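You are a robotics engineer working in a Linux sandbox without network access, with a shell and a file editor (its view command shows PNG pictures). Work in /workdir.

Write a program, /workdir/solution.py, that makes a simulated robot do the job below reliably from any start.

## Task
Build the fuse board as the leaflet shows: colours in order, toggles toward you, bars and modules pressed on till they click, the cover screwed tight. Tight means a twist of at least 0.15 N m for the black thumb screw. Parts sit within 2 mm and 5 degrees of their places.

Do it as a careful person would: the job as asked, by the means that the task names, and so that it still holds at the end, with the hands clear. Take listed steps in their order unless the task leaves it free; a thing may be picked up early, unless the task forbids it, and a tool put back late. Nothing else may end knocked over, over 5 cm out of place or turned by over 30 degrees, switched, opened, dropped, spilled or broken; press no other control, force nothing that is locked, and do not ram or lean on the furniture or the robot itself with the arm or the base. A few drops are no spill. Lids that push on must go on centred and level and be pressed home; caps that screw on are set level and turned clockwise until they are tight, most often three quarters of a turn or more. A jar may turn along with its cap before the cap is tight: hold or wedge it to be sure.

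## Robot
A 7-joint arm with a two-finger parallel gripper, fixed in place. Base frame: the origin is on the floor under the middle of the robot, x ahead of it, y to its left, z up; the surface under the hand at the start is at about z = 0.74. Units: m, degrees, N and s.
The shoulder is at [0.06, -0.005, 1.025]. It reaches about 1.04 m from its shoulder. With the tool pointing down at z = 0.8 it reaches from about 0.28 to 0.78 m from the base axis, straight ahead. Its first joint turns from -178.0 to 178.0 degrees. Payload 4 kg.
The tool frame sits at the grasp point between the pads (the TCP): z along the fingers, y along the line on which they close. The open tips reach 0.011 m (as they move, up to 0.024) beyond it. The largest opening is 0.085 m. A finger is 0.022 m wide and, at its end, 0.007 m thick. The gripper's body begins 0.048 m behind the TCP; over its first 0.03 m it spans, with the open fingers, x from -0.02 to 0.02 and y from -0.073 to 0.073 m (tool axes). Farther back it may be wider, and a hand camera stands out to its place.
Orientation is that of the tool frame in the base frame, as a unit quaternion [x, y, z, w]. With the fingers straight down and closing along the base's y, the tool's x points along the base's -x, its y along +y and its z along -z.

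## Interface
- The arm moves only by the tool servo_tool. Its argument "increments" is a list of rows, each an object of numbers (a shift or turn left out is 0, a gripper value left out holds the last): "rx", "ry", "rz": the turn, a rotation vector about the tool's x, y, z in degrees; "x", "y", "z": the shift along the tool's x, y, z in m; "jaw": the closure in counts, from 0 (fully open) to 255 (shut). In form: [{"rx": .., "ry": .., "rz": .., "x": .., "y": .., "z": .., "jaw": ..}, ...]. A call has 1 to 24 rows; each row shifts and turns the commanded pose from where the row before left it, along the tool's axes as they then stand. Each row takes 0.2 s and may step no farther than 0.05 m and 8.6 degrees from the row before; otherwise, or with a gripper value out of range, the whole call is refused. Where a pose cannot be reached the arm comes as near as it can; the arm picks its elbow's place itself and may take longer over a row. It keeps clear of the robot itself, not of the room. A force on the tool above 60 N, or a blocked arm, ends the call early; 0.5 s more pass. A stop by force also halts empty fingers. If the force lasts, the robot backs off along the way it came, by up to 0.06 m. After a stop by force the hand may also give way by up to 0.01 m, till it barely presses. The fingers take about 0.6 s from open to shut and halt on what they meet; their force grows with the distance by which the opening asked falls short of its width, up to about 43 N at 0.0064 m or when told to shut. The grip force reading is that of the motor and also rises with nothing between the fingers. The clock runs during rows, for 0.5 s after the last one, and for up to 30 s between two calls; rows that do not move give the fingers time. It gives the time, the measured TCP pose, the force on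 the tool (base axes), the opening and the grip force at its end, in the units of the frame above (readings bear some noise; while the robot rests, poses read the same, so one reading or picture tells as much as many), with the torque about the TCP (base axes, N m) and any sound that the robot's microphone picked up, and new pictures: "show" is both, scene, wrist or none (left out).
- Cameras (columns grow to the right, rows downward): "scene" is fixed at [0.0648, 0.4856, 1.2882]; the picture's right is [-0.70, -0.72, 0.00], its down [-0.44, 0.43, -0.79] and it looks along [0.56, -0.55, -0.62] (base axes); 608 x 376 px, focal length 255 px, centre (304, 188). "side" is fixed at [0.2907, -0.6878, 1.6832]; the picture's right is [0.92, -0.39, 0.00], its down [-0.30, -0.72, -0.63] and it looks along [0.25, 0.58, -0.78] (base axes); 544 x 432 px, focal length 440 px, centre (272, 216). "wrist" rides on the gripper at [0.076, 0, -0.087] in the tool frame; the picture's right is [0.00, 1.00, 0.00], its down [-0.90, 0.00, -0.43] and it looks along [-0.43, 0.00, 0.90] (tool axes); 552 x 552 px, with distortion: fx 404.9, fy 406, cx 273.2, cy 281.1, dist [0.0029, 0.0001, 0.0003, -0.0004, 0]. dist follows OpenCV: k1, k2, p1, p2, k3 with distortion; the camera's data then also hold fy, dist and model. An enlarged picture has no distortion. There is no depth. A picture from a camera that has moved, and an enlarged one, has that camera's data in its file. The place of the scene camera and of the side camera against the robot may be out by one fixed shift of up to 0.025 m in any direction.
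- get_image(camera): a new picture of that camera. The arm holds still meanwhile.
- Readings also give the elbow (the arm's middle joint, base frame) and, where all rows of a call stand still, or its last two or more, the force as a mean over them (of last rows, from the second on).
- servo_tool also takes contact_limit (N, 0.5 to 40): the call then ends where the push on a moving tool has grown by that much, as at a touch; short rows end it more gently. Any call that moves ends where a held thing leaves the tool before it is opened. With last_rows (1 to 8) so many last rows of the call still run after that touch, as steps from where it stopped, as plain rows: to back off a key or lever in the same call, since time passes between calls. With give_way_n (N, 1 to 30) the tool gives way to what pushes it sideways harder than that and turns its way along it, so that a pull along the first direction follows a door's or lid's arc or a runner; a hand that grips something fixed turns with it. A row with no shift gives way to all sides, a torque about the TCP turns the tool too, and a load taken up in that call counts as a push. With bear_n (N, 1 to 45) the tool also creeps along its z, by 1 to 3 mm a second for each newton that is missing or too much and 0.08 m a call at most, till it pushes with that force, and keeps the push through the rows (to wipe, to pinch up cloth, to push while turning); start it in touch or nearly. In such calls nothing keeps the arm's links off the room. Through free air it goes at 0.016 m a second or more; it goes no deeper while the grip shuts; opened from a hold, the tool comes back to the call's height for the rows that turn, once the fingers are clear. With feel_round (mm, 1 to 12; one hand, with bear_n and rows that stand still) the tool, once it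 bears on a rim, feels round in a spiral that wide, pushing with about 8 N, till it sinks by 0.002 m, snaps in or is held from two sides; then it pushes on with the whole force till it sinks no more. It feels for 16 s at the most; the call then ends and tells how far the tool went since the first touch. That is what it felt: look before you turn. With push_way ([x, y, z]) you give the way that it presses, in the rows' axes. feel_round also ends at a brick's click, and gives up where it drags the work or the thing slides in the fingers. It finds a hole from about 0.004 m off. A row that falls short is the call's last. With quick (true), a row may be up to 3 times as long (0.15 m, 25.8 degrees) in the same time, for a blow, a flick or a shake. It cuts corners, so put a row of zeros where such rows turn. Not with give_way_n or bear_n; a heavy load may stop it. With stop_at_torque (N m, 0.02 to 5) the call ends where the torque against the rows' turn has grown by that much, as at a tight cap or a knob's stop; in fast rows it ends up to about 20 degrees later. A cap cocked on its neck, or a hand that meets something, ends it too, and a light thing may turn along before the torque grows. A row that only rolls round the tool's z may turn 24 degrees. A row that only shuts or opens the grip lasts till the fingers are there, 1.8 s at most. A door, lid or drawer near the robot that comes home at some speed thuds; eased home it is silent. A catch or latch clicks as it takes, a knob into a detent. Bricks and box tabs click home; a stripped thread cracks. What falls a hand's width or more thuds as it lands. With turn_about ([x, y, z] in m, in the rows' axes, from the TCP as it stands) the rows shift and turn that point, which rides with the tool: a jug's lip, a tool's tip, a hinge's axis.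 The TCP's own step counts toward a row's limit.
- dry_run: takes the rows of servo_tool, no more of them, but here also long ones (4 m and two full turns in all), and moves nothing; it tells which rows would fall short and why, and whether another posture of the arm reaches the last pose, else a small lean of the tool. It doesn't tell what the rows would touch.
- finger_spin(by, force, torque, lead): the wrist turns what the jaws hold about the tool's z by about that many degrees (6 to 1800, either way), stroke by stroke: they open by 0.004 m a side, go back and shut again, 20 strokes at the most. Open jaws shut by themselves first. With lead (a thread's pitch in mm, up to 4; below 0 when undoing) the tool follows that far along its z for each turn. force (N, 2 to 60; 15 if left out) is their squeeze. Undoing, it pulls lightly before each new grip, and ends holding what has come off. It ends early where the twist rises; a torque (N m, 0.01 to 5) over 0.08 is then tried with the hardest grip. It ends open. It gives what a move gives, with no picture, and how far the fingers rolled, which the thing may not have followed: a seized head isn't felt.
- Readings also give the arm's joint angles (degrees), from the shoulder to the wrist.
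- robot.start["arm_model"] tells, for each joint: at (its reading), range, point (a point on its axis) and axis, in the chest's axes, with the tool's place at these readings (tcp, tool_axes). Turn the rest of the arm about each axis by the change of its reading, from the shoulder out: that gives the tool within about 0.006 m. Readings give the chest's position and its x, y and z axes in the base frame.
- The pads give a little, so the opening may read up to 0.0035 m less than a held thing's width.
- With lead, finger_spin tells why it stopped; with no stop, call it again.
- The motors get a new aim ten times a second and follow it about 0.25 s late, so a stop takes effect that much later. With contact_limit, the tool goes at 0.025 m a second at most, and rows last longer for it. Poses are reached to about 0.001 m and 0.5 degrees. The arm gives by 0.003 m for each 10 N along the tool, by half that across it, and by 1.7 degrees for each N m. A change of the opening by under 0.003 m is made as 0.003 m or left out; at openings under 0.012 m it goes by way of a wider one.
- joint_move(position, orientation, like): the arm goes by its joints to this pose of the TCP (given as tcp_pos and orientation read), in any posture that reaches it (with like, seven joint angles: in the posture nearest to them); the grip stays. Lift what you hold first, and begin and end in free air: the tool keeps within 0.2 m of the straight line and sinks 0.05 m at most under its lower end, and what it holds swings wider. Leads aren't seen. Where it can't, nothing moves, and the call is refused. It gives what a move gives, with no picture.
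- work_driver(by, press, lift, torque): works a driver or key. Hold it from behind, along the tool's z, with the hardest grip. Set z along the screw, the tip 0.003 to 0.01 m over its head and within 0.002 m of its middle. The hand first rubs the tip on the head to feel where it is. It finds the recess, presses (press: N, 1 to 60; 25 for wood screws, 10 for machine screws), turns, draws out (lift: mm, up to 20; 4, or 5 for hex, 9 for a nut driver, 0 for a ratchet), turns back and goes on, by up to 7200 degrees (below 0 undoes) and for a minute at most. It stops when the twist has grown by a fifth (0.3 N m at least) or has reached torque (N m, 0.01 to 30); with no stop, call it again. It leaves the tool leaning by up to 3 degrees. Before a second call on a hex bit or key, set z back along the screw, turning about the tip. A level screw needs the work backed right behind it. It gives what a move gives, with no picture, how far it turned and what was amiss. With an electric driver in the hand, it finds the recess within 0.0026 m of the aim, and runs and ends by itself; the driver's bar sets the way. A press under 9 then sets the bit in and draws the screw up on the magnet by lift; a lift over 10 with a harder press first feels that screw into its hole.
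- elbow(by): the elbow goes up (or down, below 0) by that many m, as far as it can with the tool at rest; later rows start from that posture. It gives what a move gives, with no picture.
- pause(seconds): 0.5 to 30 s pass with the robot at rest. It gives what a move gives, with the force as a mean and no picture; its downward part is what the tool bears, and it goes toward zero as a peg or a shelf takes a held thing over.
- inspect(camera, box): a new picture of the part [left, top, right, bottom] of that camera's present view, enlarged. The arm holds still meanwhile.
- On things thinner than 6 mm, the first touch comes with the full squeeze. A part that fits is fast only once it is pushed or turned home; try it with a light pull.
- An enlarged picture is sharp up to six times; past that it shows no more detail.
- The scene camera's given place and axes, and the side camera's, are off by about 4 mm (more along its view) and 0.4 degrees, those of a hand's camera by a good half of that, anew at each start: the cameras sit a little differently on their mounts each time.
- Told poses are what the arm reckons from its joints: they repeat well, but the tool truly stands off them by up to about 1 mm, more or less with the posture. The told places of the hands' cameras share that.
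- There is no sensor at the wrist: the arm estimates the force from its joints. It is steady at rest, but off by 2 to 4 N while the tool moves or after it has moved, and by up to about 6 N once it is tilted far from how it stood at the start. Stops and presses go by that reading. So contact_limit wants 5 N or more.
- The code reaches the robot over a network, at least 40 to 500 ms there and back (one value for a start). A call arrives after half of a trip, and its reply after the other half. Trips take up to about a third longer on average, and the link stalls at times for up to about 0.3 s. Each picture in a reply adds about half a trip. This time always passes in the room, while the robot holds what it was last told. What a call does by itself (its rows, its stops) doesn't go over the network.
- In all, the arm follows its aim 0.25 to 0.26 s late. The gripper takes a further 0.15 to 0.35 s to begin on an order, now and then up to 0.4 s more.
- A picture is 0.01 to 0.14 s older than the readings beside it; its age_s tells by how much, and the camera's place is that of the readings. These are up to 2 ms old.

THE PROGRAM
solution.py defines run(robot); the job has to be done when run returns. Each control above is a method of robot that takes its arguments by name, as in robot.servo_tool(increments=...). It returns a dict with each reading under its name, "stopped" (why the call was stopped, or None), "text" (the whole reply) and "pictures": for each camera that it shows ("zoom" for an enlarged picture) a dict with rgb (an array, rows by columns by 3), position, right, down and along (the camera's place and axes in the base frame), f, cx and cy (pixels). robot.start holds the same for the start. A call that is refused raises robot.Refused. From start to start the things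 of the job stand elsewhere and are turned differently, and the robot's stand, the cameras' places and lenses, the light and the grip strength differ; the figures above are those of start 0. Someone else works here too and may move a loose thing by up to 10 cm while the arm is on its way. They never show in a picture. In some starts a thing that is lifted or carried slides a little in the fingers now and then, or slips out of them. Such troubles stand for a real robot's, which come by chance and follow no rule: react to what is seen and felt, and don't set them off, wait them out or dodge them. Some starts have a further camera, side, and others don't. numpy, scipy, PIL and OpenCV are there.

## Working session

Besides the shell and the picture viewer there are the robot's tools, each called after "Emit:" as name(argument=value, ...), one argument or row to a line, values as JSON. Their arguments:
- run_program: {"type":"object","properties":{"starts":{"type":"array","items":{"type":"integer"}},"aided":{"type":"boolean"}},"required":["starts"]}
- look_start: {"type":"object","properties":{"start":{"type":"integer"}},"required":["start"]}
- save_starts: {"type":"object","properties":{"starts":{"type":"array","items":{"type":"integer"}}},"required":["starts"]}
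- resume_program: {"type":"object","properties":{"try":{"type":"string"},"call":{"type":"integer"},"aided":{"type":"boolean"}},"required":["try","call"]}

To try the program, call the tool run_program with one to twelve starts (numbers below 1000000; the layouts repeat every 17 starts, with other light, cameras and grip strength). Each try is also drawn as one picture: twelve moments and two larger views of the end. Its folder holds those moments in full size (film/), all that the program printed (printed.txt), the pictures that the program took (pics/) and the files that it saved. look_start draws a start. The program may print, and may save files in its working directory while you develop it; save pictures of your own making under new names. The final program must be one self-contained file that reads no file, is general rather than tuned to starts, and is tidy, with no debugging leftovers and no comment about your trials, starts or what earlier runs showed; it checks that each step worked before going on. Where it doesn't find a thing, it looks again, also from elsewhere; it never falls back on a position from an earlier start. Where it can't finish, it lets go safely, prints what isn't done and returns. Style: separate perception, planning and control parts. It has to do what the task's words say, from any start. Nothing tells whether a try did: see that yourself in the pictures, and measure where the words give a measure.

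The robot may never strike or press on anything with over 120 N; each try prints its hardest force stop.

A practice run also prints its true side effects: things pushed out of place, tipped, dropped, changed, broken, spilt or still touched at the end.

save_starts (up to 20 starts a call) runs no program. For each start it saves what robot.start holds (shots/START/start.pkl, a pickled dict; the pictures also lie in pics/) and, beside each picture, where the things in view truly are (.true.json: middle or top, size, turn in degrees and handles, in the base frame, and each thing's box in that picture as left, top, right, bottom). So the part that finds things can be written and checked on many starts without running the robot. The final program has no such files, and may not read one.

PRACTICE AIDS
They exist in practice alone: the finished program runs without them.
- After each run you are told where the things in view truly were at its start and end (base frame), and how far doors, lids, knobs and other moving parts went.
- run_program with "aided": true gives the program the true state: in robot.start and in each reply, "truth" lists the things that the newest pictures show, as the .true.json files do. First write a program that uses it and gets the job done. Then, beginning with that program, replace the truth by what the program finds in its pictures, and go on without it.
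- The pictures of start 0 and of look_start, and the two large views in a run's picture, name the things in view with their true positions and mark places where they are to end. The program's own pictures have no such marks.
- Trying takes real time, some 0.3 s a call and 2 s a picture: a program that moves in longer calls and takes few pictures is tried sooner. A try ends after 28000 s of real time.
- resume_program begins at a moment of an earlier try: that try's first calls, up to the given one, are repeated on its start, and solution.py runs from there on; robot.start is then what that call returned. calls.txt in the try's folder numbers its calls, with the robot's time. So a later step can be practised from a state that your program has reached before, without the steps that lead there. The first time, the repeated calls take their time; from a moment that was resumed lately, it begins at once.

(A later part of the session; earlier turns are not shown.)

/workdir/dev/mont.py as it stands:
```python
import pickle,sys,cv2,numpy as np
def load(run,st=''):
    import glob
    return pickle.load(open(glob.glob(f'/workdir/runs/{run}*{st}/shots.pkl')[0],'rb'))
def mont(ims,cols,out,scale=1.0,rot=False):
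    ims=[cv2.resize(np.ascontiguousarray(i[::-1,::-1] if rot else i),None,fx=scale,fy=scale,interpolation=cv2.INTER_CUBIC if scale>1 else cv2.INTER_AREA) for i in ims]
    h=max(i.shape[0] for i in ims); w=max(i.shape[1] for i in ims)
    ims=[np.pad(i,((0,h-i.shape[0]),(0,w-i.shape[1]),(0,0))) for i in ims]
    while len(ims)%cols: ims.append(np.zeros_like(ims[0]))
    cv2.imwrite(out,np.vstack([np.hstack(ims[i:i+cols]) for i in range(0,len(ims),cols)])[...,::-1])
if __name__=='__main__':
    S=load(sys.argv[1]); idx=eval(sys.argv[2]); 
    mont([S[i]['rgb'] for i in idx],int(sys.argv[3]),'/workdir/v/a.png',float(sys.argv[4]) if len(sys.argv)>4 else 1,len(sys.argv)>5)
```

Emit:
run_program(
  starts=[17,18,19,20,21,22,23,24,25],
)

```text
start 17: the program ran to its end; ended at 43 s after 25 calls; force stops 0; side effects: none; picture: runs/009_start17/film.png
truly, at the start (base frame, m): fuse board case middle [0.655, -0.07, 0.784], turned -90.0 degrees; black cable entry middle [0.567, -0.246, 0.762], turned -175.0 degrees; black cable entry middle [0.608, -0.347, 0.762], turned -93.0 degrees; black cable entry middle [0.604, -0.411, 0.762], turned -93.0 degrees; black cable entry middle [0.601, -0.475, 0.762], turned -93.0 degrees; white fuse board cover middle [0.736, -0.386, 0.776], turned -93.0 degrees; red isolator module middle [0.768, 0.348, 0.789], turned -90.0 degrees; teal leakage module middle [0.768, 0.274, 0.789], turned -90.0 degrees; black breaker module middle [0.654, 0.313, 0.789], turned -90.0 degrees; yellow breaker module middle [0.654, 0.172, 0.789], turned -90.0 degrees; blue breaker module middle [0.654, 0.219, 0.789], turned -90.0 degrees; orange breaker module middle [0.654, 0.125, 0.789], turned -90.0 degrees; purple breaker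 module middle [0.654, 0.36, 0.789], turned -90.0 degrees; green breaker module middle [0.654, 0.266, 0.789], turned -90.0 degrees; grey blank module middle [0.819, 0.189, 0.758], turned 9.0 degrees; grey blank module middle [0.768, 0.15, 0.785], turned -90.0 degrees
truly, at the end (base frame, m): fuse board case middle [0.655, -0.07, 0.784], turned -90.0 degrees; black cable entry middle [0.567, -0.246, 0.762], turned -175.0 degrees; black cable entry middle [0.608, -0.347, 0.762], turned -93.0 degrees; black cable entry middle [0.604, -0.411, 0.762], turned -93.0 degrees; black cable entry middle [0.601, -0.475, 0.762], turned -93.0 degrees; white fuse board cover middle [0.736, -0.386, 0.776], turned -93.0 degrees; red isolator module middle [0.768, 0.348, 0.789], turned -90.0 degrees; teal leakage module middle [0.768, 0.274, 0.789], turned -90.0 degrees; black breaker module middle [0.654, 0.313, 0.789], turned -90.0 degrees; yellow breaker module middle [0.654, 0.172, 0.789], turned -90.0 degrees; blue breaker module middle [0.654, 0.219, 0.789], turned -90.0 degrees; orange breaker module middle [0.654, 0.125, 0.789], turned -90.0 degrees; purple breaker module middle [0.654, 0.36, 0.789], turned -90.0 degrees; green breaker module middle [0.654, 0.266, 0.789], turned -90.0 degrees; grey blank module middle [0.819, 0.189, 0.758], turned 9.0 degrees; grey blank module middle [0.768, 0.15, 0.785], turned -90.0 degrees
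2 /workdir/runs/009_start17 0.2637763023376465 0.26375699500000005

start 18: the program ran to its end; ended at 37 s after 25 calls; force stops 0; side effects: none; picture: runs/009_start18/film.png
truly, at the start (base frame, m): fuse board case middle [0.673, -0.137, 0.784], turned -8.0 degrees; black cable entry middle [0.604, -0.337, 0.762], turned -90.0 degrees; black cable entry middle [0.604, -0.401, 0.762], turned -90.0 degrees; black cable entry middle [0.604, -0.465, 0.762], turned -90.0 degrees; black cable entry middle [0.497, -0.291, 0.753], turned -83.0 degrees; white fuse board cover middle [0.734, -0.433, 0.776], turned -90.0 degrees; red isolator module middle [0.763, 0.28, 0.789], turned -94.0 degrees; teal leakage module middle [0.757, 0.207, 0.789], turned -94.0 degrees; black breaker module middle [0.646, 0.254, 0.789], turned -94.0 degrees; yellow breaker module middle [0.635, 0.114, 0.789], turned -94.0 degrees; blue breaker module middle [0.639, 0.161, 0.789], turned -94.0 degrees; orange breaker module middle [0.632, 0.067, 0.789], turned -94.0 degrees; purple breaker module middle [0.65, 0.301, 0.789], turned -94.0 degrees; green breaker module middle [0.643, 0.208, 0.789], turned -94.0 degrees; grey blank module middle [0.752, 0.139, 0.785], turned -94.0 degrees; grey blank module middle [0.778, 0.038, 0.758], turned -52.0 degrees
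truly, at the end (base frame, m): fuse board case middle [0.673, -0.137, 0.784], turned -8.0 degrees; black cable entry middle [0.604, -0.337, 0.762], turned -90.0 degrees; black cable entry middle [0.604, -0.401, 0.762], turned -90.0 degrees; black cable entry middle [0.604, -0.465, 0.762], turned -90.0 degrees; black cable entry middle [0.497, -0.291, 0.753], turned -83.0 degrees; white fuse board cover middle [0.734, -0.433, 0.776], turned -90.0 degrees; red isolator module middle [0.763, 0.28, 0.789], turned -94.0 degrees; teal leakage module middle [0.757, 0.207, 0.789], turned -94.0 degrees; black breaker module middle [0.646, 0.254, 0.789], turned -94.0 degrees; yellow breaker module middle [0.635, 0.114, 0.789], turned -94.0 degrees; blue breaker module middle [0.639, 0.161, 0.789], turned -94.0 degrees; orange breaker module middle [0.632, 0.067, 0.789], turned -94.0 degrees; purple breaker module middle [0.65, 0.301, 0.789], turned -94.0 degrees; green breaker module middle [0.643, 0.208, 0.789], turned -94.0 degrees; grey blank module middle [0.752, 0.139, 0.785], turned -94.0 degrees; grey blank module middle [0.778, 0.038, 0.758], turned -52.0 degrees
2 /workdir/runs/009_start18 0.2509932518005371 0.25092579000000004

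start 19: the program ran to its end; ended at 38 s after 25 calls; force stops 0; side effects: none; picture: runs/009_start19/film.png
truly, at the start (base frame, m): fuse board case middle [0.561, -0.016, 0.784], turned -4.0 degrees; black cable entry middle [0.554, -0.237, 0.762], turned -90.0 degrees; black cable entry middle [0.554, -0.301, 0.762], turned -90.0 degrees; black cable entry middle [0.52, -0.177, 0.753], turned 21.0 degrees; black cable entry middle [0.492, -0.492, 0.753], turned 132.0 degrees; white fuse board cover middle [0.684, -0.333, 0.776], turned -90.0 degrees; red isolator module middle [0.784, 0.43, 0.764], turned 0.0 degrees; teal leakage module middle [0.718, 0.324, 0.789], turned -90.0 degrees; black breaker module middle [0.604, 0.363, 0.789], turned -90.0 degrees; yellow breaker module middle [0.604, 0.222, 0.789], turned -90.0 degrees; blue breaker module middle [0.604, 0.269, 0.789], turned -90.0 degrees; orange breaker module middle [0.604, 0.175, 0.789], turned -90.0 degrees; purple breaker module middle [0.604, 0.41, 0.789], turned -90.0 degrees; green breaker module middle [0.604, 0.316, 0.789], turned -90.0 degrees; grey blank module middle [0.718, 0.256, 0.785], turned -90.0 degrees; grey blank module middle [0.767, 0.151, 0.758], turned -48.0 degrees
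truly, at the end (base frame, m): fuse board case middle [0.561, -0.016, 0.784], turned -4.0 degrees; black cable entry middle [0.554, -0.237, 0.762], turned -90.0 degrees; black cable entry middle [0.554, -0.301, 0.762], turned -90.0 degrees; black cable entry middle [0.52, -0.177, 0.753], turned 21.0 degrees; black cable entry middle [0.492, -0.492, 0.753], turned 132.0 degrees; white fuse board cover middle [0.684, -0.333, 0.776], turned -90.0 degrees; red isolator module middle [0.784, 0.43, 0.764], turned 0.0 degrees; teal leakage module middle [0.718, 0.324, 0.789], turned -90.0 degrees; black breaker module middle [0.604, 0.363, 0.789], turned -90.0 degrees; yellow breaker module middle [0.604, 0.222, 0.789], turned -90.0 degrees; blue breaker module middle [0.604, 0.269, 0.789], turned -90.0 degrees; orange breaker module middle [0.604, 0.175, 0.789], turned -90.0 degrees; purple breaker module middle [0.604, 0.41, 0.789], turned -90.0 degrees; green breaker module middle [0.604, 0.316, 0.789], turned -90.0 degrees; grey blank module middle [0.718, 0.256, 0.785], turned -90.0 degrees; grey blank module middle [0.767, 0.151, 0.758], turned -48.0 degrees
2 /workdir/runs/009_start19 0.2514660358428955 0.25126178

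start 20: the program ran to its end; ended at 47 s after 25 calls; force stops 0; side effects: none; picture: runs/009_start20/film.png
truly, at the start (base frame, m): fuse board case middle [0.594, -0.134, 0.784], turned -10.0 degrees; black cable entry middle [0.498, -0.28, 0.753], turned -8.0 degrees; black cable entry middle [0.554, -0.401, 0.762], turned -90.0 degrees; black cable entry middle [0.554, -0.465, 0.762], turned -90.0 degrees; black cable entry middle [0.554, -0.529, 0.762], turned -90.0 degrees; white fuse board cover middle [0.684, -0.433, 0.776], turned -90.0 degrees; red isolator module middle [0.718, 0.298, 0.789], turned -90.0 degrees; teal leakage module middle [0.718, 0.224, 0.789], turned -90.0 degrees; black breaker module middle [0.604, 0.263, 0.789], turned -90.0 degrees; yellow breaker module middle [0.604, 0.122, 0.789], turned -90.0 degrees; blue breaker module middle [0.604, 0.169, 0.789], turned -90.0 degrees; orange breaker module middle [0.604, 0.075, 0.789], turned -90.0 degrees; purple breaker module middle [0.604, 0.31, 0.789], turned -90.0 degrees; green breaker module middle [0.604, 0.216, 0.789], turned -90.0 degrees; grey blank module middle [0.76, 0.045, 0.757], turned -90.0 degrees; grey blank module middle [0.765, 0.127, 0.758], turned -3.0 degrees
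truly, at the end (base frame, m): fuse board case middle [0.594, -0.134, 0.784], turned -10.0 degrees; black cable entry middle [0.498, -0.28, 0.753], turned -8.0 degrees; black cable entry middle [0.554, -0.401, 0.762], turned -90.0 degrees; black cable entry middle [0.554, -0.465, 0.762], turned -90.0 degrees; black cable entry middle [0.554, -0.529, 0.762], turned -90.0 degrees; white fuse board cover middle [0.684, -0.433, 0.776], turned -90.0 degrees; red isolator module middle [0.718, 0.298, 0.789], turned -90.0 degrees; teal leakage module middle [0.718, 0.224, 0.789], turned -90.0 degrees; black breaker module middle [0.604, 0.263, 0.789], turned -90.0 degrees; yellow breaker module middle [0.604, 0.122, 0.789], turned -90.0 degrees; blue breaker module middle [0.604, 0.169, 0.789], turned -90.0 degrees; orange breaker module middle [0.604, 0.075, 0.789], turned -90.0 degrees; purple breaker module middle [0.604, 0.31, 0.789], turned -90.0 degrees; green breaker module middle [0.604, 0.216, 0.789], turned -90.0 degrees; grey blank module middle [0.76, 0.045, 0.757], turned -90.0 degrees; grey blank module middle [0.765, 0.127, 0.758], turned -3.0 degrees
2 /workdir/runs/009_start20 0.23685145378112793 0.23681325299999997

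start 21: the program ran to its end; ended at 39 s after 25 calls; force stops 0; side effects: none; picture: runs/009_start21/film.png
truly, at the start (base frame, m): fuse board case middle [0.52, -0.04, 0.784], turned -3.0 degrees; black cable entry middle [0.558, -0.292, 0.762], turned -90.0 degrees; black cable entry middle [0.584, -0.21, 0.753], turned 53.0 degrees; black cable entry middle [0.517, -0.253, 0.762], turned 72.0 degrees; black cable entry middle [0.571, -0.525, 0.762], turned 28.0 degrees; white fuse board cover middle [0.688, -0.388, 0.776], turned -90.0 degrees; red isolator module middle [0.794, 0.347, 0.763], turned 0.0 degrees; teal leakage module middle [0.718, 0.274, 0.789], turned -90.0 degrees; black breaker module middle [0.604, 0.313, 0.789], turned -90.0 degrees; yellow breaker module middle [0.604, 0.172, 0.789], turned -90.0 degrees; blue breaker module middle [0.604, 0.219, 0.789], turned -90.0 degrees; orange breaker module middle [0.604, 0.125, 0.789], turned -90.0 degrees; purple breaker module middle [0.604, 0.36, 0.789], turned -90.0 degrees; green breaker module middle [0.604, 0.266, 0.789], turned -90.0 degrees; grey blank module middle [0.767, 0.217, 0.758], turned -1.0 degrees; grey blank module middle [0.702, 0.105, 0.758], turned -93.0 degrees
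truly, at the end (base frame, m): fuse board case middle [0.52, -0.04, 0.784], turned -3.0 degrees; black cable entry middle [0.558, -0.292, 0.762], turned -90.0 degrees; black cable entry middle [0.584, -0.21, 0.753], turned 53.0 degrees; black cable entry middle [0.517, -0.253, 0.762], turned 72.0 degrees; black cable entry middle [0.571, -0.525, 0.762], turned 28.0 degrees; white fuse board cover middle [0.688, -0.388, 0.776], turned -90.0 degrees; red isolator module middle [0.794, 0.347, 0.763], turned 0.0 degrees; teal leakage module middle [0.718, 0.274, 0.789], turned -90.0 degrees; black breaker module middle [0.604, 0.313, 0.789], turned -90.0 degrees; yellow breaker module middle [0.604, 0.172, 0.789], turned -90.0 degrees; blue breaker module middle [0.604, 0.219, 0.789], turned -90.0 degrees; orange breaker module middle [0.604, 0.125, 0.789], turned -90.0 degrees; purple breaker module middle [0.604, 0.36, 0.789], turned -90.0 degrees; green breaker module middle [0.604, 0.266, 0.789], turned -90.0 degrees; grey blank module middle [0.767, 0.217, 0.758], turned -1.0 degrees; grey blank module middle [0.702, 0.105, 0.758], turned -93.0 degrees
2 /workdir/runs/009_start21 0.25334835052490234 0.253271401

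start 22: the program ran to its end; ended at 40 s after 25 calls; force stops 0; side effects: none; picture: runs/009_start22/film.png
truly, at the start (base frame, m): fuse board case middle [0.555, 0.03, 0.784], turned -90.0 degrees; black cable entry middle [0.482, -0.131, 0.752], turned -180.0 degrees; black cable entry middle [0.504, -0.251, 0.762], turned -90.0 degrees; black cable entry middle [0.504, -0.315, 0.762], turned -90.0 degrees; black cable entry middle [0.504, -0.379, 0.762], turned -90.0 degrees; white fuse board cover middle [0.634, -0.283, 0.776], turned -90.0 degrees; red isolator module middle [0.668, 0.448, 0.789], turned -90.0 degrees; teal leakage module middle [0.668, 0.374, 0.789], turned -90.0 degrees; black breaker module middle [0.554, 0.413, 0.789], turned -90.0 degrees; yellow breaker module middle [0.554, 0.272, 0.789], turned -90.0 degrees; blue breaker module middle [0.554, 0.319, 0.789], turned -90.0 degrees; orange breaker module middle [0.554, 0.225, 0.789], turned -90.0 degrees; purple breaker module middle [0.554, 0.46, 0.789], turned -90.0 degrees; green breaker module middle [0.554, 0.366, 0.789], turned -90.0 degrees; grey blank module middle [0.715, 0.32, 0.758], turned 15.0 degrees; grey blank module middle [0.67, 0.221, 0.784], turned -97.0 degrees
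truly, at the end (base frame, m): fuse board case middle [0.555, 0.03, 0.784], turned -90.0 degrees; black cable entry middle [0.482, -0.131, 0.752], turned -180.0 degrees; black cable entry middle [0.504, -0.251, 0.762], turned -90.0 degrees; black cable entry middle [0.504, -0.315, 0.762], turned -90.0 degrees; black cable entry middle [0.504, -0.379, 0.762], turned -90.0 degrees; white fuse board cover middle [0.634, -0.283, 0.776], turned -90.0 degrees; red isolator module middle [0.668, 0.448, 0.789], turned -90.0 degrees; teal leakage module middle [0.668, 0.374, 0.789], turned -90.0 degrees; black breaker module middle [0.554, 0.413, 0.789], turned -90.0 degrees; yellow breaker module middle [0.554, 0.272, 0.789], turned -90.0 degrees; blue breaker module middle [0.554, 0.319, 0.789], turned -90.0 degrees; orange breaker module middle [0.554, 0.225, 0.789], turned -90.0 degrees; purple breaker module middle [0.554, 0.46, 0.789], turned -90.0 degrees; green breaker module middle [0.554, 0.366, 0.789], turned -90.0 degrees; grey blank module middle [0.715, 0.32, 0.758], turned 15.0 degrees; grey blank module middle [0.67, 0.221, 0.784], turned -97.0 degrees
2 /workdir/runs/009_start22 0.25725460052490234 0.257232927

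start 23: the program ran to its end; ended at 45 s after 25 calls; force stops 0; side effects: none; picture: runs/009_start23/film.png
truly, at the start (base frame, m): fuse board case middle [0.586, -0.113, 0.784], turned 6.0 degrees; black cable entry middle [0.601, -0.253, 0.762], turned 22.0 degrees; black cable entry middle [0.604, -0.351, 0.762], turned -90.0 degrees; black cable entry middle [0.604, -0.415, 0.762], turned -90.0 degrees; black cable entry middle [0.604, -0.479, 0.762], turned -90.0 degrees; white fuse board cover middle [0.734, -0.383, 0.776], turned -90.0 degrees; red isolator module middle [0.768, 0.348, 0.789], turned -90.0 degrees; teal leakage module middle [0.768, 0.274, 0.789], turned -90.0 degrees; black breaker module middle [0.654, 0.313, 0.789], turned -90.0 degrees; yellow breaker module middle [0.654, 0.172, 0.789], turned -90.0 degrees; blue breaker module middle [0.654, 0.219, 0.789], turned -90.0 degrees; orange breaker module middle [0.654, 0.125, 0.789], turned -90.0 degrees; purple breaker module middle [0.654, 0.36, 0.789], turned -90.0 degrees; green breaker module middle [0.654, 0.266, 0.789], turned -90.0 degrees; grey blank module middle [0.768, 0.206, 0.785], turned -90.0 degrees; grey blank module middle [0.808, 0.083, 0.755], turned -84.0 degrees
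truly, at the end (base frame, m): fuse board case middle [0.586, -0.113, 0.784], turned 6.0 degrees; black cable entry middle [0.601, -0.253, 0.762], turned 22.0 degrees; black cable entry middle [0.604, -0.351, 0.762], turned -90.0 degrees; black cable entry middle [0.604, -0.415, 0.762], turned -90.0 degrees; black cable entry middle [0.604, -0.479, 0.762], turned -90.0 degrees; white fuse board cover middle [0.734, -0.383, 0.776], turned -90.0 degrees; red isolator module middle [0.768, 0.348, 0.789], turned -90.0 degrees; teal leakage module middle [0.768, 0.274, 0.789], turned -90.0 degrees; black breaker module middle [0.654, 0.313, 0.789], turned -90.0 degrees; yellow breaker module middle [0.654, 0.172, 0.789], turned -90.0 degrees; blue breaker module middle [0.654, 0.219, 0.789], turned -90.0 degrees; orange breaker module middle [0.654, 0.125, 0.789], turned -90.0 degrees; purple breaker module middle [0.654, 0.36, 0.789], turned -90.0 degrees; green breaker module middle [0.654, 0.266, 0.789], turned -90.0 degrees; grey blank module middle [0.768, 0.206, 0.785], turned -90.0 degrees; grey blank module middle [0.808, 0.083, 0.755], turned -84.0 degrees
2 /workdir/runs/009_start23 0.23887372016906738 0.238861715

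start 24: the program ran to its end; ended at 35 s after 25 calls; force stops 0; side effects: none; picture: runs/009_start24/film.png
truly, at the start (base frame, m): fuse board case middle [0.566, -0.025, 0.784], turned 13.0 degrees; black cable entry middle [0.583, -0.198, 0.762], turned -119.0 degrees; black cable entry middle [0.604, -0.301, 0.762], turned -90.0 degrees; black cable entry middle [0.604, -0.365, 0.762], turned -90.0 degrees; black cable entry middle [0.621, -0.465, 0.762], turned 36.0 degrees; white fuse board cover middle [0.734, -0.333, 0.776], turned -90.0 degrees; red isolator module middle [0.802, 0.429, 0.764], turned 89.0 degrees; teal leakage module middle [0.761, 0.299, 0.789], turned -91.0 degrees; black breaker module middle [0.647, 0.339, 0.789], turned -91.0 degrees; yellow breaker module middle [0.646, 0.198, 0.789], turned -91.0 degrees; blue breaker module middle [0.646, 0.245, 0.789], turned -91.0 degrees; orange breaker module middle [0.645, 0.151, 0.789], turned -91.0 degrees; purple breaker module middle [0.648, 0.386, 0.789], turned -91.0 degrees; green breaker module middle [0.647, 0.292, 0.789], turned -91.0 degrees; grey blank module middle [0.799, 0.14, 0.758], turned -38.0 degrees; grey blank module middle [0.759, 0.175, 0.785], turned -91.0 degrees
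truly, at the end (base frame, m): fuse board case middle [0.566, -0.025, 0.784], turned 13.0 degrees; black cable entry middle [0.583, -0.198, 0.762], turned -119.0 degrees; black cable entry middle [0.604, -0.301, 0.762], turned -90.0 degrees; black cable entry middle [0.604, -0.365, 0.762], turned -90.0 degrees; black cable entry middle [0.621, -0.465, 0.762], turned 36.0 degrees; white fuse board cover middle [0.734, -0.333, 0.776], turned -90.0 degrees; red isolator module middle [0.802, 0.429, 0.764], turned 89.0 degrees; teal leakage module middle [0.761, 0.299, 0.789], turned -91.0 degrees; black breaker module middle [0.647, 0.339, 0.789], turned -91.0 degrees; yellow breaker module middle [0.646, 0.198, 0.789], turned -91.0 degrees; blue breaker module middle [0.646, 0.245, 0.789], turned -91.0 degrees; orange breaker module middle [0.645, 0.151, 0.789], turned -91.0 degrees; purple breaker module middle [0.648, 0.386, 0.789], turned -91.0 degrees; green breaker module middle [0.647, 0.292, 0.789], turned -91.0 degrees; grey blank module middle [0.799, 0.14, 0.758], turned -38.0 degrees; grey blank module middle [0.759, 0.175, 0.785], turned -91.0 degrees
2 /workdir/runs/009_start24 0.252239465713501 0.25223003099999997

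start 25: the program ran to its end; ended at 35 s after 25 calls; force stops 0; side effects: none; picture: runs/009_start25/film.png
truly, at the start (base frame, m): fuse board case middle [0.605, -0.02, 0.784], turned -90.0 degrees; black cable entry middle [0.554, -0.237, 0.762], turned -90.0 degrees; black cable entry middle [0.554, -0.301, 0.762], turned -90.0 degrees; black cable entry middle [0.554, -0.365, 0.762], turned -90.0 degrees; black cable entry middle [0.554, -0.429, 0.762], turned -90.0 degrees; white fuse board cover middle [0.684, -0.333, 0.776], turned -90.0 degrees; red isolator module middle [0.718, 0.398, 0.789], turned -90.0 degrees; teal leakage module middle [0.718, 0.324, 0.789], turned -90.0 degrees; black breaker module middle [0.604, 0.363, 0.789], turned -90.0 degrees; yellow breaker module middle [0.604, 0.222, 0.789], turned -90.0 degrees; blue breaker module middle [0.604, 0.269, 0.789], turned -90.0 degrees; orange breaker module middle [0.604, 0.175, 0.789], turned -90.0 degrees; purple breaker module middle [0.604, 0.41, 0.789], turned -90.0 degrees; green breaker module middle [0.604, 0.316, 0.789], turned -90.0 degrees; grey blank module middle [0.712, 0.148, 0.758], turned -90.0 degrees; grey blank module middle [0.768, 0.255, 0.758], turned 4.0 degrees
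truly, at the end (base frame, m): fuse board case middle [0.605, -0.02, 0.784], turned -90.0 degrees; black cable entry middle [0.554, -0.237, 0.762], turned -90.0 degrees; black cable entry middle [0.554, -0.301, 0.762], turned -90.0 degrees; black cable entry middle [0.554, -0.365, 0.762], turned -90.0 degrees; black cable entry middle [0.554, -0.429, 0.762], turned -90.0 degrees; white fuse board cover middle [0.684, -0.333, 0.776], turned -90.0 degrees; red isolator module middle [0.718, 0.398, 0.789], turned -90.0 degrees; teal leakage module middle [0.718, 0.324, 0.789], turned -90.0 degrees; black breaker module middle [0.604, 0.363, 0.789], turned -90.0 degrees; yellow breaker module middle [0.604, 0.222, 0.789], turned -90.0 degrees; blue breaker module middle [0.604, 0.269, 0.789], turned -90.0 degrees; orange breaker module middle [0.604, 0.175, 0.789], turned -90.0 degrees; purple breaker module middle [0.604, 0.41, 0.789], turned -90.0 degrees; green breaker module middle [0.604, 0.316, 0.789], turned -90.0 degrees; grey blank module middle [0.712, 0.148, 0.758], turned -90.0 degrees; grey blank module middle [0.768, 0.255, 0.758], turned 4.0 degrees
2 /workdir/runs/009_start25 0.2502453327178955 0.250222648
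```

Emit:
run_program(
  starts=[26,27,28,29,30,31,32,33],
)

```text
start 26: the program ran to its end; ended at 42 s after 25 calls; force stops 0; side effects: none; picture: runs/010_start26/film.png
truly, at the start (base frame, m): fuse board case middle [0.619, 0.019, 0.784], turned -1.0 degrees; black cable entry middle [0.633, -0.158, 0.753], turned -22.0 degrees; black cable entry middle [0.518, -0.345, 0.762], turned 27.0 degrees; black cable entry middle [0.566, -0.368, 0.762], turned -88.0 degrees; black cable entry middle [0.57, -0.469, 0.762], turned 85.0 degrees; white fuse board cover middle [0.695, -0.333, 0.776], turned -88.0 degrees; red isolator module middle [0.784, 0.399, 0.764], turned 0.0 degrees; teal leakage module middle [0.718, 0.324, 0.789], turned -90.0 degrees; black breaker module middle [0.604, 0.363, 0.789], turned -90.0 degrees; yellow breaker module middle [0.604, 0.222, 0.789], turned -90.0 degrees; blue breaker module middle [0.604, 0.269, 0.789], turned -90.0 degrees; orange breaker module middle [0.604, 0.175, 0.789], turned -90.0 degrees; purple breaker module middle [0.604, 0.41, 0.789], turned -90.0 degrees; green breaker module middle [0.604, 0.316, 0.789], turned -90.0 degrees; grey blank module middle [0.718, 0.256, 0.785], turned -90.0 degrees; grey blank module middle [0.757, 0.166, 0.758], turned -23.0 degrees
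truly, at the end (base frame, m): fuse board case middle [0.619, 0.019, 0.784], turned -1.0 degrees; black cable entry middle [0.633, -0.158, 0.753], turned -22.0 degrees; black cable entry middle [0.518, -0.345, 0.762], turned 27.0 degrees; black cable entry middle [0.566, -0.368, 0.762], turned -88.0 degrees; black cable entry middle [0.57, -0.469, 0.762], turned 85.0 degrees; white fuse board cover middle [0.695, -0.333, 0.776], turned -88.0 degrees; red isolator module middle [0.784, 0.399, 0.764], turned 0.0 degrees; teal leakage module middle [0.718, 0.324, 0.789], turned -90.0 degrees; black breaker module middle [0.604, 0.363, 0.789], turned -90.0 degrees; yellow breaker module middle [0.604, 0.222, 0.789], turned -90.0 degrees; blue breaker module middle [0.604, 0.269, 0.789], turned -90.0 degrees; orange breaker module middle [0.604, 0.175, 0.789], turned -90.0 degrees; purple breaker module middle [0.604, 0.41, 0.789], turned -90.0 degrees; green breaker module middle [0.604, 0.316, 0.789], turned -90.0 degrees; grey blank module middle [0.718, 0.256, 0.785], turned -90.0 degrees; grey blank module middle [0.757, 0.166, 0.758], turned -23.0 degrees
2 /workdir/runs/010_start26 0.2245347499847412 0.224528279

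start 27: the program ran to its end; ended at 42 s after 25 calls; force stops 0; side effects: none; picture: runs/010_start27/film.png
truly, at the start (base frame, m): fuse board case middle [0.497, -0.124, 0.784], turned 167.0 degrees; black cable entry middle [0.504, -0.337, 0.762], turned -90.0 degrees; black cable entry middle [0.477, -0.464, 0.762], turned 72.0 degrees; black cable entry middle [0.498, -0.299, 0.762], turned 176.0 degrees; black cable entry middle [0.487, -0.593, 0.753], turned 141.0 degrees; white fuse board cover middle [0.634, -0.433, 0.776], turned -90.0 degrees; red isolator module middle [0.744, 0.348, 0.762], turned 50.0 degrees; teal leakage module middle [0.668, 0.224, 0.789], turned -90.0 degrees; black breaker module middle [0.554, 0.263, 0.789], turned -90.0 degrees; yellow breaker module middle [0.554, 0.122, 0.789], turned -90.0 degrees; blue breaker module middle [0.554, 0.169, 0.789], turned -90.0 degrees; orange breaker module middle [0.554, 0.075, 0.789], turned -90.0 degrees; purple breaker module middle [0.554, 0.31, 0.789], turned -90.0 degrees; green breaker module middle [0.554, 0.216, 0.789], turned -90.0 degrees; grey blank module middle [0.668, 0.156, 0.785], turned -90.0 degrees; grey blank module middle [0.717, 0.07, 0.758], turned 19.0 degrees
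truly, at the end (base frame, m): fuse board case middle [0.497, -0.124, 0.784], turned 167.0 degrees; black cable entry middle [0.504, -0.337, 0.762], turned -90.0 degrees; black cable entry middle [0.477, -0.464, 0.762], turned 72.0 degrees; black cable entry middle [0.498, -0.299, 0.762], turned 176.0 degrees; black cable entry middle [0.487, -0.593, 0.753], turned 141.0 degrees; white fuse board cover middle [0.634, -0.433, 0.776], turned -90.0 degrees; red isolator module middle [0.744, 0.348, 0.762], turned 50.0 degrees; teal leakage module middle [0.668, 0.224, 0.789], turned -90.0 degrees; black breaker module middle [0.554, 0.263, 0.789], turned -90.0 degrees; yellow breaker module middle [0.554, 0.122, 0.789], turned -90.0 degrees; blue breaker module middle [0.554, 0.169, 0.789], turned -90.0 degrees; orange breaker module middle [0.554, 0.075, 0.789], turned -90.0 degrees; purple breaker module middle [0.554, 0.31, 0.789], turned -90.0 degrees; green breaker module middle [0.554, 0.216, 0.789], turned -90.0 degrees; grey blank module middle [0.668, 0.156, 0.785], turned -90.0 degrees; grey blank module middle [0.717, 0.07, 0.758], turned 19.0 degrees
2 /workdir/runs/010_start27 0.2330470085144043 0.232816989

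start 28: the program ran to its end; ended at 43 s after 25 calls; force stops 0; side effects: none; picture: runs/010_start28/film.png
truly, at the start (base frame, m): fuse board case middle [0.633, -0.071, 0.784], turned -158.0 degrees; black cable entry middle [0.625, -0.305, 0.762], turned 94.0 degrees; black cable entry middle [0.604, -0.351, 0.762], turned -90.0 degrees; black cable entry middle [0.604, -0.415, 0.762], turned -90.0 degrees; black cable entry middle [0.604, -0.479, 0.762], turned -90.0 degrees; white fuse board cover middle [0.734, -0.383, 0.776], turned -90.0 degrees; red isolator module middle [0.838, 0.347, 0.763], turned 0.0 degrees; teal leakage module middle [0.768, 0.274, 0.789], turned -90.0 degrees; black breaker module middle [0.654, 0.313, 0.789], turned -90.0 degrees; yellow breaker module middle [0.654, 0.172, 0.789], turned -90.0 degrees; blue breaker module middle [0.654, 0.219, 0.789], turned -90.0 degrees; orange breaker module middle [0.654, 0.125, 0.789], turned -90.0 degrees; purple breaker module middle [0.654, 0.36, 0.789], turned -90.0 degrees; green breaker module middle [0.654, 0.266, 0.789], turned -90.0 degrees; grey blank module middle [0.768, 0.206, 0.785], turned -90.0 degrees; grey blank module middle [0.819, 0.142, 0.758], turned -4.0 degrees
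truly, at the end (base frame, m): fuse board case middle [0.633, -0.071, 0.784], turned -158.0 degrees; black cable entry middle [0.625, -0.305, 0.762], turned 94.0 degrees; black cable entry middle [0.604, -0.351, 0.762], turned -90.0 degrees; black cable entry middle [0.604, -0.415, 0.762], turned -90.0 degrees; black cable entry middle [0.604, -0.479, 0.762], turned -90.0 degrees; white fuse board cover middle [0.734, -0.383, 0.776], turned -90.0 degrees; red isolator module middle [0.838, 0.347, 0.763], turned 0.0 degrees; teal leakage module middle [0.768, 0.274, 0.789], turned -90.0 degrees; black breaker module middle [0.654, 0.313, 0.789], turned -90.0 degrees; yellow breaker module middle [0.654, 0.172, 0.789], turned -90.0 degrees; blue breaker module middle [0.654, 0.219, 0.789], turned -90.0 degrees; orange breaker module middle [0.654, 0.125, 0.789], turned -90.0 degrees; purple breaker module middle [0.654, 0.36, 0.789], turned -90.0 degrees; green breaker module middle [0.654, 0.266, 0.789], turned -90.0 degrees; grey blank module middle [0.768, 0.206, 0.785], turned -90.0 degrees; grey blank module middle [0.819, 0.142, 0.758], turned -4.0 degrees
2 /workdir/runs/010_start28 0.23678326606750488 0.236753574

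start 29: the program ran to its end; ended at 39 s after 25 calls; force stops 0; side effects: none; picture: runs/010_start29/film.png
truly, at the start (base frame, m): fuse board case middle [0.609, -0.144, 0.784], turned -5.0 degrees; black cable entry middle [0.554, -0.337, 0.762], turned -90.0 degrees; black cable entry middle [0.554, -0.401, 0.762], turned -90.0 degrees; black cable entry middle [0.554, -0.465, 0.762], turned -90.0 degrees; black cable entry middle [0.554, -0.529, 0.762], turned -90.0 degrees; white fuse board cover middle [0.684, -0.433, 0.776], turned -90.0 degrees; red isolator module middle [0.718, 0.298, 0.789], turned -90.0 degrees; teal leakage module middle [0.718, 0.224, 0.789], turned -90.0 degrees; black breaker module middle [0.604, 0.263, 0.789], turned -90.0 degrees; yellow breaker module middle [0.604, 0.122, 0.789], turned -90.0 degrees; blue breaker module middle [0.604, 0.169, 0.789], turned -90.0 degrees; orange breaker module middle [0.604, 0.075, 0.789], turned -90.0 degrees; purple breaker module middle [0.604, 0.31, 0.789], turned -90.0 degrees; green breaker module middle [0.604, 0.216, 0.789], turned -90.0 degrees; grey blank module middle [0.775, 0.166, 0.757], turned 0.0 degrees; grey blank module middle [0.718, 0.1, 0.785], turned -90.0 degrees
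truly, at the end (base frame, m): fuse board case middle [0.609, -0.144, 0.784], turned -5.0 degrees; black cable entry middle [0.554, -0.337, 0.762], turned -90.0 degrees; black cable entry middle [0.554, -0.401, 0.762], turned -90.0 degrees; black cable entry middle [0.554, -0.465, 0.762], turned -90.0 degrees; black cable entry middle [0.554, -0.529, 0.762], turned -90.0 degrees; white fuse board cover middle [0.684, -0.433, 0.776], turned -90.0 degrees; red isolator module middle [0.718, 0.298, 0.789], turned -90.0 degrees; teal leakage module middle [0.718, 0.224, 0.789], turned -90.0 degrees; black breaker module middle [0.604, 0.263, 0.789], turned -90.0 degrees; yellow breaker module middle [0.604, 0.122, 0.789], turned -90.0 degrees; blue breaker module middle [0.604, 0.169, 0.789], turned -90.0 degrees; orange breaker module middle [0.604, 0.075, 0.789], turned -90.0 degrees; purple breaker module middle [0.604, 0.31, 0.789], turned -90.0 degrees; green breaker module middle [0.604, 0.216, 0.789], turned -90.0 degrees; grey blank module middle [0.775, 0.166, 0.757], turned 0.0 degrees; grey blank module middle [0.718, 0.1, 0.785], turned -90.0 degrees
2 /workdir/runs/010_start29 0.2337818145751953 0.23363724999999996

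start 30: the program ran to its end; ended at 45 s after 25 calls; force stops 0; side effects: none; picture: runs/010_start30/film.png
truly, at the start (base frame, m): fuse board case middle [0.524, -0.011, 0.784], turned -180.0 degrees; black cable entry middle [0.503, -0.153, 0.753], turned 115.0 degrees; black cable entry middle [0.554, -0.301, 0.762], turned -90.0 degrees; black cable entry middle [0.554, -0.365, 0.762], turned -90.0 degrees; black cable entry middle [0.56, -0.465, 0.762], turned -146.0 degrees; white fuse board cover middle [0.684, -0.333, 0.776], turned -90.0 degrees; red isolator module middle [0.718, 0.398, 0.789], turned -90.0 degrees; teal leakage module middle [0.787, 0.254, 0.764], turned 0.0 degrees; black breaker module middle [0.604, 0.363, 0.789], turned -90.0 degrees; yellow breaker module middle [0.604, 0.222, 0.789], turned -90.0 degrees; blue breaker module middle [0.604, 0.269, 0.789], turned -90.0 degrees; orange breaker module middle [0.604, 0.175, 0.789], turned -90.0 degrees; purple breaker module middle [0.604, 0.41, 0.789], turned -90.0 degrees; green breaker module middle [0.604, 0.316, 0.789], turned -90.0 degrees; grey blank module middle [0.698, 0.142, 0.756], turned -90.0 degrees; grey blank module middle [0.718, 0.2, 0.785], turned -90.0 degrees
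truly, at the end (base frame, m): fuse board case middle [0.524, -0.011, 0.784], turned -180.0 degrees; black cable entry middle [0.503, -0.153, 0.753], turned 115.0 degrees; black cable entry middle [0.554, -0.301, 0.762], turned -90.0 degrees; black cable entry middle [0.554, -0.365, 0.762], turned -90.0 degrees; black cable entry middle [0.56, -0.465, 0.762], turned -146.0 degrees; white fuse board cover middle [0.684, -0.333, 0.776], turned -90.0 degrees; red isolator module middle [0.718, 0.398, 0.789], turned -90.0 degrees; teal leakage module middle [0.787, 0.254, 0.764], turned 0.0 degrees; black breaker module middle [0.604, 0.363, 0.789], turned -90.0 degrees; yellow breaker module middle [0.604, 0.222, 0.789], turned -90.0 degrees; blue breaker module middle [0.604, 0.269, 0.789], turned -90.0 degrees; orange breaker module middle [0.604, 0.175, 0.789], turned -90.0 degrees; purple breaker module middle [0.604, 0.41, 0.789], turned -90.0 degrees; green breaker module middle [0.604, 0.316, 0.789], turned -90.0 degrees; grey blank module middle [0.698, 0.142, 0.756], turned -90.0 degrees; grey blank module middle [0.718, 0.2, 0.785], turned -90.0 degrees
2 /workdir/runs/010_start30 0.22874808311462402 0.22873651300000003

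start 31: the program ran to its end; ended at 40 s after 25 calls; force stops 0; side effects: none; picture: runs/010_start31/film.png
truly, at the start (base frame, m): fuse board case middle [0.515, -0.16, 0.784], turned -90.0 degrees; black cable entry middle [0.507, -0.387, 0.762], turned -91.0 degrees; black cable entry middle [0.643, -0.3, 0.753], turned 50.0 degrees; black cable entry middle [0.505, -0.515, 0.762], turned -91.0 degrees; black cable entry middle [0.52, -0.619, 0.762], turned -68.0 degrees; white fuse board cover middle [0.635, -0.485, 0.776], turned -91.0 degrees; red isolator module middle [0.668, 0.248, 0.789], turned -90.0 degrees; teal leakage module middle [0.668, 0.174, 0.789], turned -90.0 degrees; black breaker module middle [0.554, 0.213, 0.789], turned -90.0 degrees; yellow breaker module middle [0.554, 0.072, 0.789], turned -90.0 degrees; blue breaker module middle [0.554, 0.119, 0.789], turned -90.0 degrees; orange breaker module middle [0.554, 0.025, 0.789], turned -90.0 degrees; purple breaker module middle [0.554, 0.26, 0.789], turned -90.0 degrees; green breaker module middle [0.554, 0.166, 0.789], turned -90.0 degrees; grey blank module middle [0.683, 0.292, 0.779], turned 102.0 degrees; grey blank module middle [0.734, 0.083, 0.755], turned 0.0 degrees
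truly, at the end (base frame, m): fuse board case middle [0.515, -0.16, 0.784], turned -90.0 degrees; black cable entry middle [0.507, -0.387, 0.762], turned -91.0 degrees; black cable entry middle [0.643, -0.3, 0.753], turned 50.0 degrees; black cable entry middle [0.505, -0.515, 0.762], turned -91.0 degrees; black cable entry middle [0.52, -0.619, 0.762], turned -68.0 degrees; white fuse board cover middle [0.635, -0.485, 0.776], turned -91.0 degrees; red isolator module middle [0.668, 0.248, 0.789], turned -90.0 degrees; teal leakage module middle [0.668, 0.174, 0.789], turned -90.0 degrees; black breaker module middle [0.554, 0.213, 0.789], turned -90.0 degrees; yellow breaker module middle [0.554, 0.072, 0.789], turned -90.0 degrees; blue breaker module middle [0.554, 0.119, 0.789], turned -90.0 degrees; orange breaker module middle [0.554, 0.025, 0.789], turned -90.0 degrees; purple breaker module middle [0.554, 0.26, 0.789], turned -90.0 degrees; green breaker module middle [0.554, 0.166, 0.789], turned -90.0 degrees; grey blank module middle [0.683, 0.292, 0.779], turned 102.0 degrees; grey blank module middle [0.734, 0.083, 0.755], turned 0.0 degrees
2 /workdir/runs/010_start31 0.23198270797729492 0.231598508

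start 32: the program ran to its end; ended at 37 s after 25 calls; force stops 0; side effects: none; picture: runs/010_start32/film.png
truly, at the start (base frame, m): fuse board case middle [0.472, -0.026, 0.784], turned -180.0 degrees; black cable entry middle [0.492, -0.177, 0.758], turned -111.0 degrees; black cable entry middle [0.518, -0.301, 0.762], turned -87.0 degrees; black cable entry middle [0.509, -0.365, 0.762], turned -92.0 degrees; black cable entry middle [0.528, -0.501, 0.747], turned 37.0 degrees; white fuse board cover middle [0.64, -0.337, 0.776], turned -92.0 degrees; red isolator module middle [0.706, 0.409, 0.788], turned 177.0 degrees; teal leakage module middle [0.668, 0.324, 0.789], turned -90.0 degrees; black breaker module middle [0.554, 0.363, 0.789], turned -90.0 degrees; yellow breaker module middle [0.554, 0.222, 0.789], turned -90.0 degrees; blue breaker module middle [0.554, 0.269, 0.789], turned -90.0 degrees; orange breaker module middle [0.554, 0.175, 0.789], turned -90.0 degrees; purple breaker module middle [0.554, 0.41, 0.789], turned -90.0 degrees; green breaker module middle [0.554, 0.316, 0.789], turned -90.0 degrees; grey blank module middle [0.707, 0.151, 0.758], turned -53.0 degrees; grey blank module middle [0.636, 0.177, 0.784], turned -178.0 degrees
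truly, at the end (base frame, m): fuse board case middle [0.472, -0.026, 0.784], turned -180.0 degrees; black cable entry middle [0.492, -0.177, 0.758], turned -111.0 degrees; black cable entry middle [0.518, -0.301, 0.762], turned -87.0 degrees; black cable entry middle [0.509, -0.365, 0.762], turned -92.0 degrees; black cable entry middle [0.528, -0.501, 0.747], turned 37.0 degrees; white fuse board cover middle [0.64, -0.337, 0.776], turned -92.0 degrees; red isolator module middle [0.706, 0.409, 0.788], turned 177.0 degrees; teal leakage module middle [0.668, 0.324, 0.789], turned -90.0 degrees; black breaker module middle [0.554, 0.363, 0.789], turned -90.0 degrees; yellow breaker module middle [0.554, 0.222, 0.789], turned -90.0 degrees; blue breaker module middle [0.554, 0.269, 0.789], turned -90.0 degrees; orange breaker module middle [0.554, 0.175, 0.789], turned -90.0 degrees; purple breaker module middle [0.554, 0.41, 0.789], turned -90.0 degrees; green breaker module middle [0.554, 0.316, 0.789], turned -90.0 degrees; grey blank module middle [0.707, 0.151, 0.758], turned -53.0 degrees; grey blank module middle [0.636, 0.177, 0.784], turned -178.0 degrees
2 /workdir/runs/010_start32 0.23571276664733887 0.23569456200000002

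start 33: the program ran to its end; ended at 37 s after 25 calls; force stops 0; side effects: none; picture: runs/010_start33/film.png
truly, at the start (base frame, m): fuse board case middle [0.586, -0.028, 0.784], turned 179.0 degrees; black cable entry middle [0.561, -0.252, 0.762], turned -160.0 degrees; black cable entry middle [0.604, -0.351, 0.762], turned -90.0 degrees; black cable entry middle [0.604, -0.415, 0.762], turned -90.0 degrees; black cable entry middle [0.604, -0.479, 0.762], turned -90.0 degrees; white fuse board cover middle [0.734, -0.383, 0.776], turned -90.0 degrees; red isolator module middle [0.774, 0.346, 0.789], turned -91.0 degrees; teal leakage module middle [0.772, 0.272, 0.789], turned -91.0 degrees; black breaker module middle [0.659, 0.314, 0.789], turned -91.0 degrees; yellow breaker module middle [0.656, 0.173, 0.789], turned -91.0 degrees; blue breaker module middle [0.657, 0.22, 0.789], turned -91.0 degrees; orange breaker module middle [0.654, 0.126, 0.789], turned -91.0 degrees; purple breaker module middle [0.661, 0.361, 0.789], turned -91.0 degrees; green breaker module middle [0.658, 0.267, 0.789], turned -91.0 degrees; grey blank module middle [0.738, 0.214, 0.784], turned 170.0 degrees; grey blank module middle [0.817, 0.204, 0.758], turned 1.0 degrees
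truly, at the end (base frame, m): fuse board case middle [0.586, -0.028, 0.784], turned 179.0 degrees; black cable entry middle [0.561, -0.252, 0.762], turned -160.0 degrees; black cable entry middle [0.604, -0.351, 0.762], turned -90.0 degrees; black cable entry middle [0.604, -0.415, 0.762], turned -90.0 degrees; black cable entry middle [0.604, -0.479, 0.762], turned -90.0 degrees; white fuse board cover middle [0.734, -0.383, 0.776], turned -90.0 degrees; red isolator module middle [0.774, 0.346, 0.789], turned -91.0 degrees; teal leakage module middle [0.772, 0.272, 0.789], turned -91.0 degrees; black breaker module middle [0.659, 0.314, 0.789], turned -91.0 degrees; yellow breaker module middle [0.656, 0.173, 0.789], turned -91.0 degrees; blue breaker module middle [0.657, 0.22, 0.789], turned -91.0 degrees; orange breaker module middle [0.654, 0.126, 0.789], turned -91.0 degrees; purple breaker module middle [0.661, 0.361, 0.789], turned -91.0 degrees; green breaker module middle [0.658, 0.267, 0.789], turned -91.0 degrees; grey blank module middle [0.738, 0.214, 0.784], turned 170.0 degrees; grey blank module middle [0.817, 0.204, 0.758], turned 1.0 degrees
2 /workdir/runs/010_start33 0.22905707359313965 0.228995733
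```

```bash
cd /workdir; head -12 /tmp/top.txt | cut -c1-100; cut -c1-170 runs/009_start22/log.txt | head -12; for r in runs/009* runs/010*; do head -1 $r/log.txt | cut -c1-140; done
```

```text
top - 15:31:36 up 37 min,  0 users,  load average: 0.08, 0.08, 0.04
Tasks: 78 total, 1 running, 77 sleep, 0 d-sleep, 0 stopped, 0 zombie
%Cpu(s):  0.0 us,  0.0 sy,  0.0 ni,100.0 id,  0.0 wa,  0.0 hi,  0.0 si,  0.0 st 
MiB Mem :   3984.7 total,   3554.1 free,    296.7 used,    352.5 buff/cache     
MiB Swap:      0.0 total,      0.0 free,      0.0 used.   3688.0 avail Mem 

  PID USER      PR  NI    VIRT    RES    SHR S  %CPU  %MEM     TIME+ COMMAND
    1 root      10 -10   64788  12756   9888 S   0.0   0.3   0:06.28 process_a+
    2 root      20   0       0      0      0 S   0.0   0.0   0:00.00 kthreadd
    3 root      20   0       0      0      0 S   0.0   0.0   0:00.00 pool_work+
    4 root       0 -20       0      0      0 I   0.0   0.0   0:00.00 kworker/R+
    5 root       0 -20       0      0      0 I   0.0   0.0   0:00.00 kworker/R+
jm 9.6 [ 73.   8. 125. 116. -14.  41.  14.] [69.3, 9.9, 127.7, 116.4, -20.2, 43.0, 23.5] 0.02 [0.0002 0.1841] None
14.076913356781006
tr 11.4 4 [0.0002 0.1445] [-137.    8. -123.  115.   15.   41.  -15.] [82.6, 13.6, 121.7, 116.6, -26.5, 45.0, 29.7] None [0.1, -0.9, 0.7]
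17.661753177642822
tr 13.1 4 [0.0011 0.1287] [-113.    8. -122.  115.   15.   41.  -16.] [98.4, 17.0, 119.1, 116.5, -32.0, 47.8, 35.0] None [1.3, -0.6, 1.2]
21.508543252944946
tr 15.5 4 [0.001  0.4683] [ -90.    8. -120.  115.   15.   41.  -16.] [125.7, 14.0, 121.1, 116.4, -26.9, 45.6, 30.2] None [0.7, -1.1, -0.6]
26.422740697860718
tr 18.3 4 [0.0016 0.3887] [ -65.    7. -118.  115.   15.   41.  -15.] [168.8, 8.0, 134.6, 116.2, -15.0, 42.2, 18.6] None [0.7, -1.2, 1.4]
31.073009729385376
tr 21.2 6 [0.0791 1.3382] [42. 32. -0. 70.  0. 53. -0.] [175.3, -44.1, 93.9, 89.8, 61.7, 67.4, -43.3] None [1.6, -0.2, -0.5]
36.62195086479187
jm 9.3 [ 72.   8. 124. 115. -14.  41.  13.] [67.9, 10.2, 126.2, 116.2, -20.0, 43.3, 22.9] 0.02 [3.000e-04 3.153e-01] None
jm 9.4 [ 73.   8. 124. 115. -14.  41.  13.] [69.4, 9.8, 127.5, 116.4, -20.3, 42.8, 23.2] 0.02 [3.000e-04 3.673e-01] None
jm 10.1 [ 73.   8. 125. 115. -14.  41.  14.] [69.4, 9.8, 127.3, 116.3, -19.2, 42.9, 22.1] 0.02 [2.000e-04 2.755e-01] None
jm 9.0 [ 69.   8. 120. 115. -14.  41.  13.] [67.1, 10.3, 125.8, 116.3, -20.9, 43.3, 23.9] 0.02 [0.0002 0.1943] None
jm 10.0 [ 73.   8. 125. 116. -14.  41.  14.] [69.5, 9.9, 127.9, 116.6, -20.3, 42.7, 23.6] 0.02 [0.0006 0.2334] None
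jm 9.6 [ 73.   8. 125. 116. -14.  41.  14.] [69.3, 9.9, 127.7, 116.4, -20.2, 43.0, 23.5] 0.02 [0.0002 0.1841] None
jm 8.9 [ -63.    7. -116.  114.   15.   41.  -15.] [-58.5, 6.7, -107.2, 113.4, 11.5, 40.5, -8.8] 0.02 [0.0006 0.4377] None
jm 8.2 [ -67.    8. -120.  115.   15.   41.  -16.] [-58.7, 6.2, -107.2, 113.3, 11.1, 40.6, -8.8] 0.02 [0.0007 0.203 ] None
jm 7.2 [ -68.    8. -122.  115.   15.   41.  -16.] [-60.8, 6.2, -108.8, 113.4, 10.2, 40.3, -7.4] 0.02 [0.0005 0.2782] None
jm 8.5 [ -65.    7. -118.  115.   15.   41.  -16.] [-58.7, 6.5, -107.7, 113.5, 11.9, 40.4, -9.6] 0.02 [3.000e-04 3.479e-01] None
jm 8.8 [ -62.    7. -115.  114.   15.   41.  -15.] [-57.1, 6.4, -105.6, 113.2, 10.8, 40.6, -8.4] 0.02 [0.0007 0.3305] None
jm 9.1 [ 72.   8. 123. 115. -14.  41.  13.] [69.1, 9.8, 127.2, 116.4, -20.0, 43.0, 23.0] 0.02 [0.0006 0.2839] None
jm 8.3 [ -65.    8. -119.  115.   15.   41.  -16.] [-59.3, 6.7, -107.6, 113.6, 11.1, 40.1, -8.4] 0.02 [2.000e-04 2.216e-01] None
jm 9.3 [ 72.   8. 124. 115. -14.  41.  13.] [68.2, 9.9, 126.6, 116.1, -20.4, 43.4, 23.4] 0.02 [2.000e-04 2.945e-01] None
jm 8.3 [ -63.    7. -116.  114.   14.   41.  -14.] [-58.4, 7.2, -107.4, 113.8, 12.3, 40.1, -9.8] 0.02 [0.0006 0.2226] None
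jm 8.7 [ -63.    7. -116.  114.   15.   41.  -15.] [-59.1, 6.7, -107.9, 113.8, 11.7, 40.2, -9.0] 0.02 [0.0006 0.4552] None
jm 10.2 [ 72.   8. 124. 115. -14.  41.  13.] [68.3, 10.3, 126.8, 116.4, -20.5, 43.0, 23.3] 0.02 [0.0005 0.3875] None
```

```bash
cd /workdir
python - <<'EOF'
import sys; sys.path.insert(0,'dev')
from mont import *
ims=[]
for st in range(17,34):
    S=load('0',f'start{st}'); ims.append(S[11]['rgb'])
mont(ims,6,'v/a.png',0.55)
EOF
```

```text
(no output)
```

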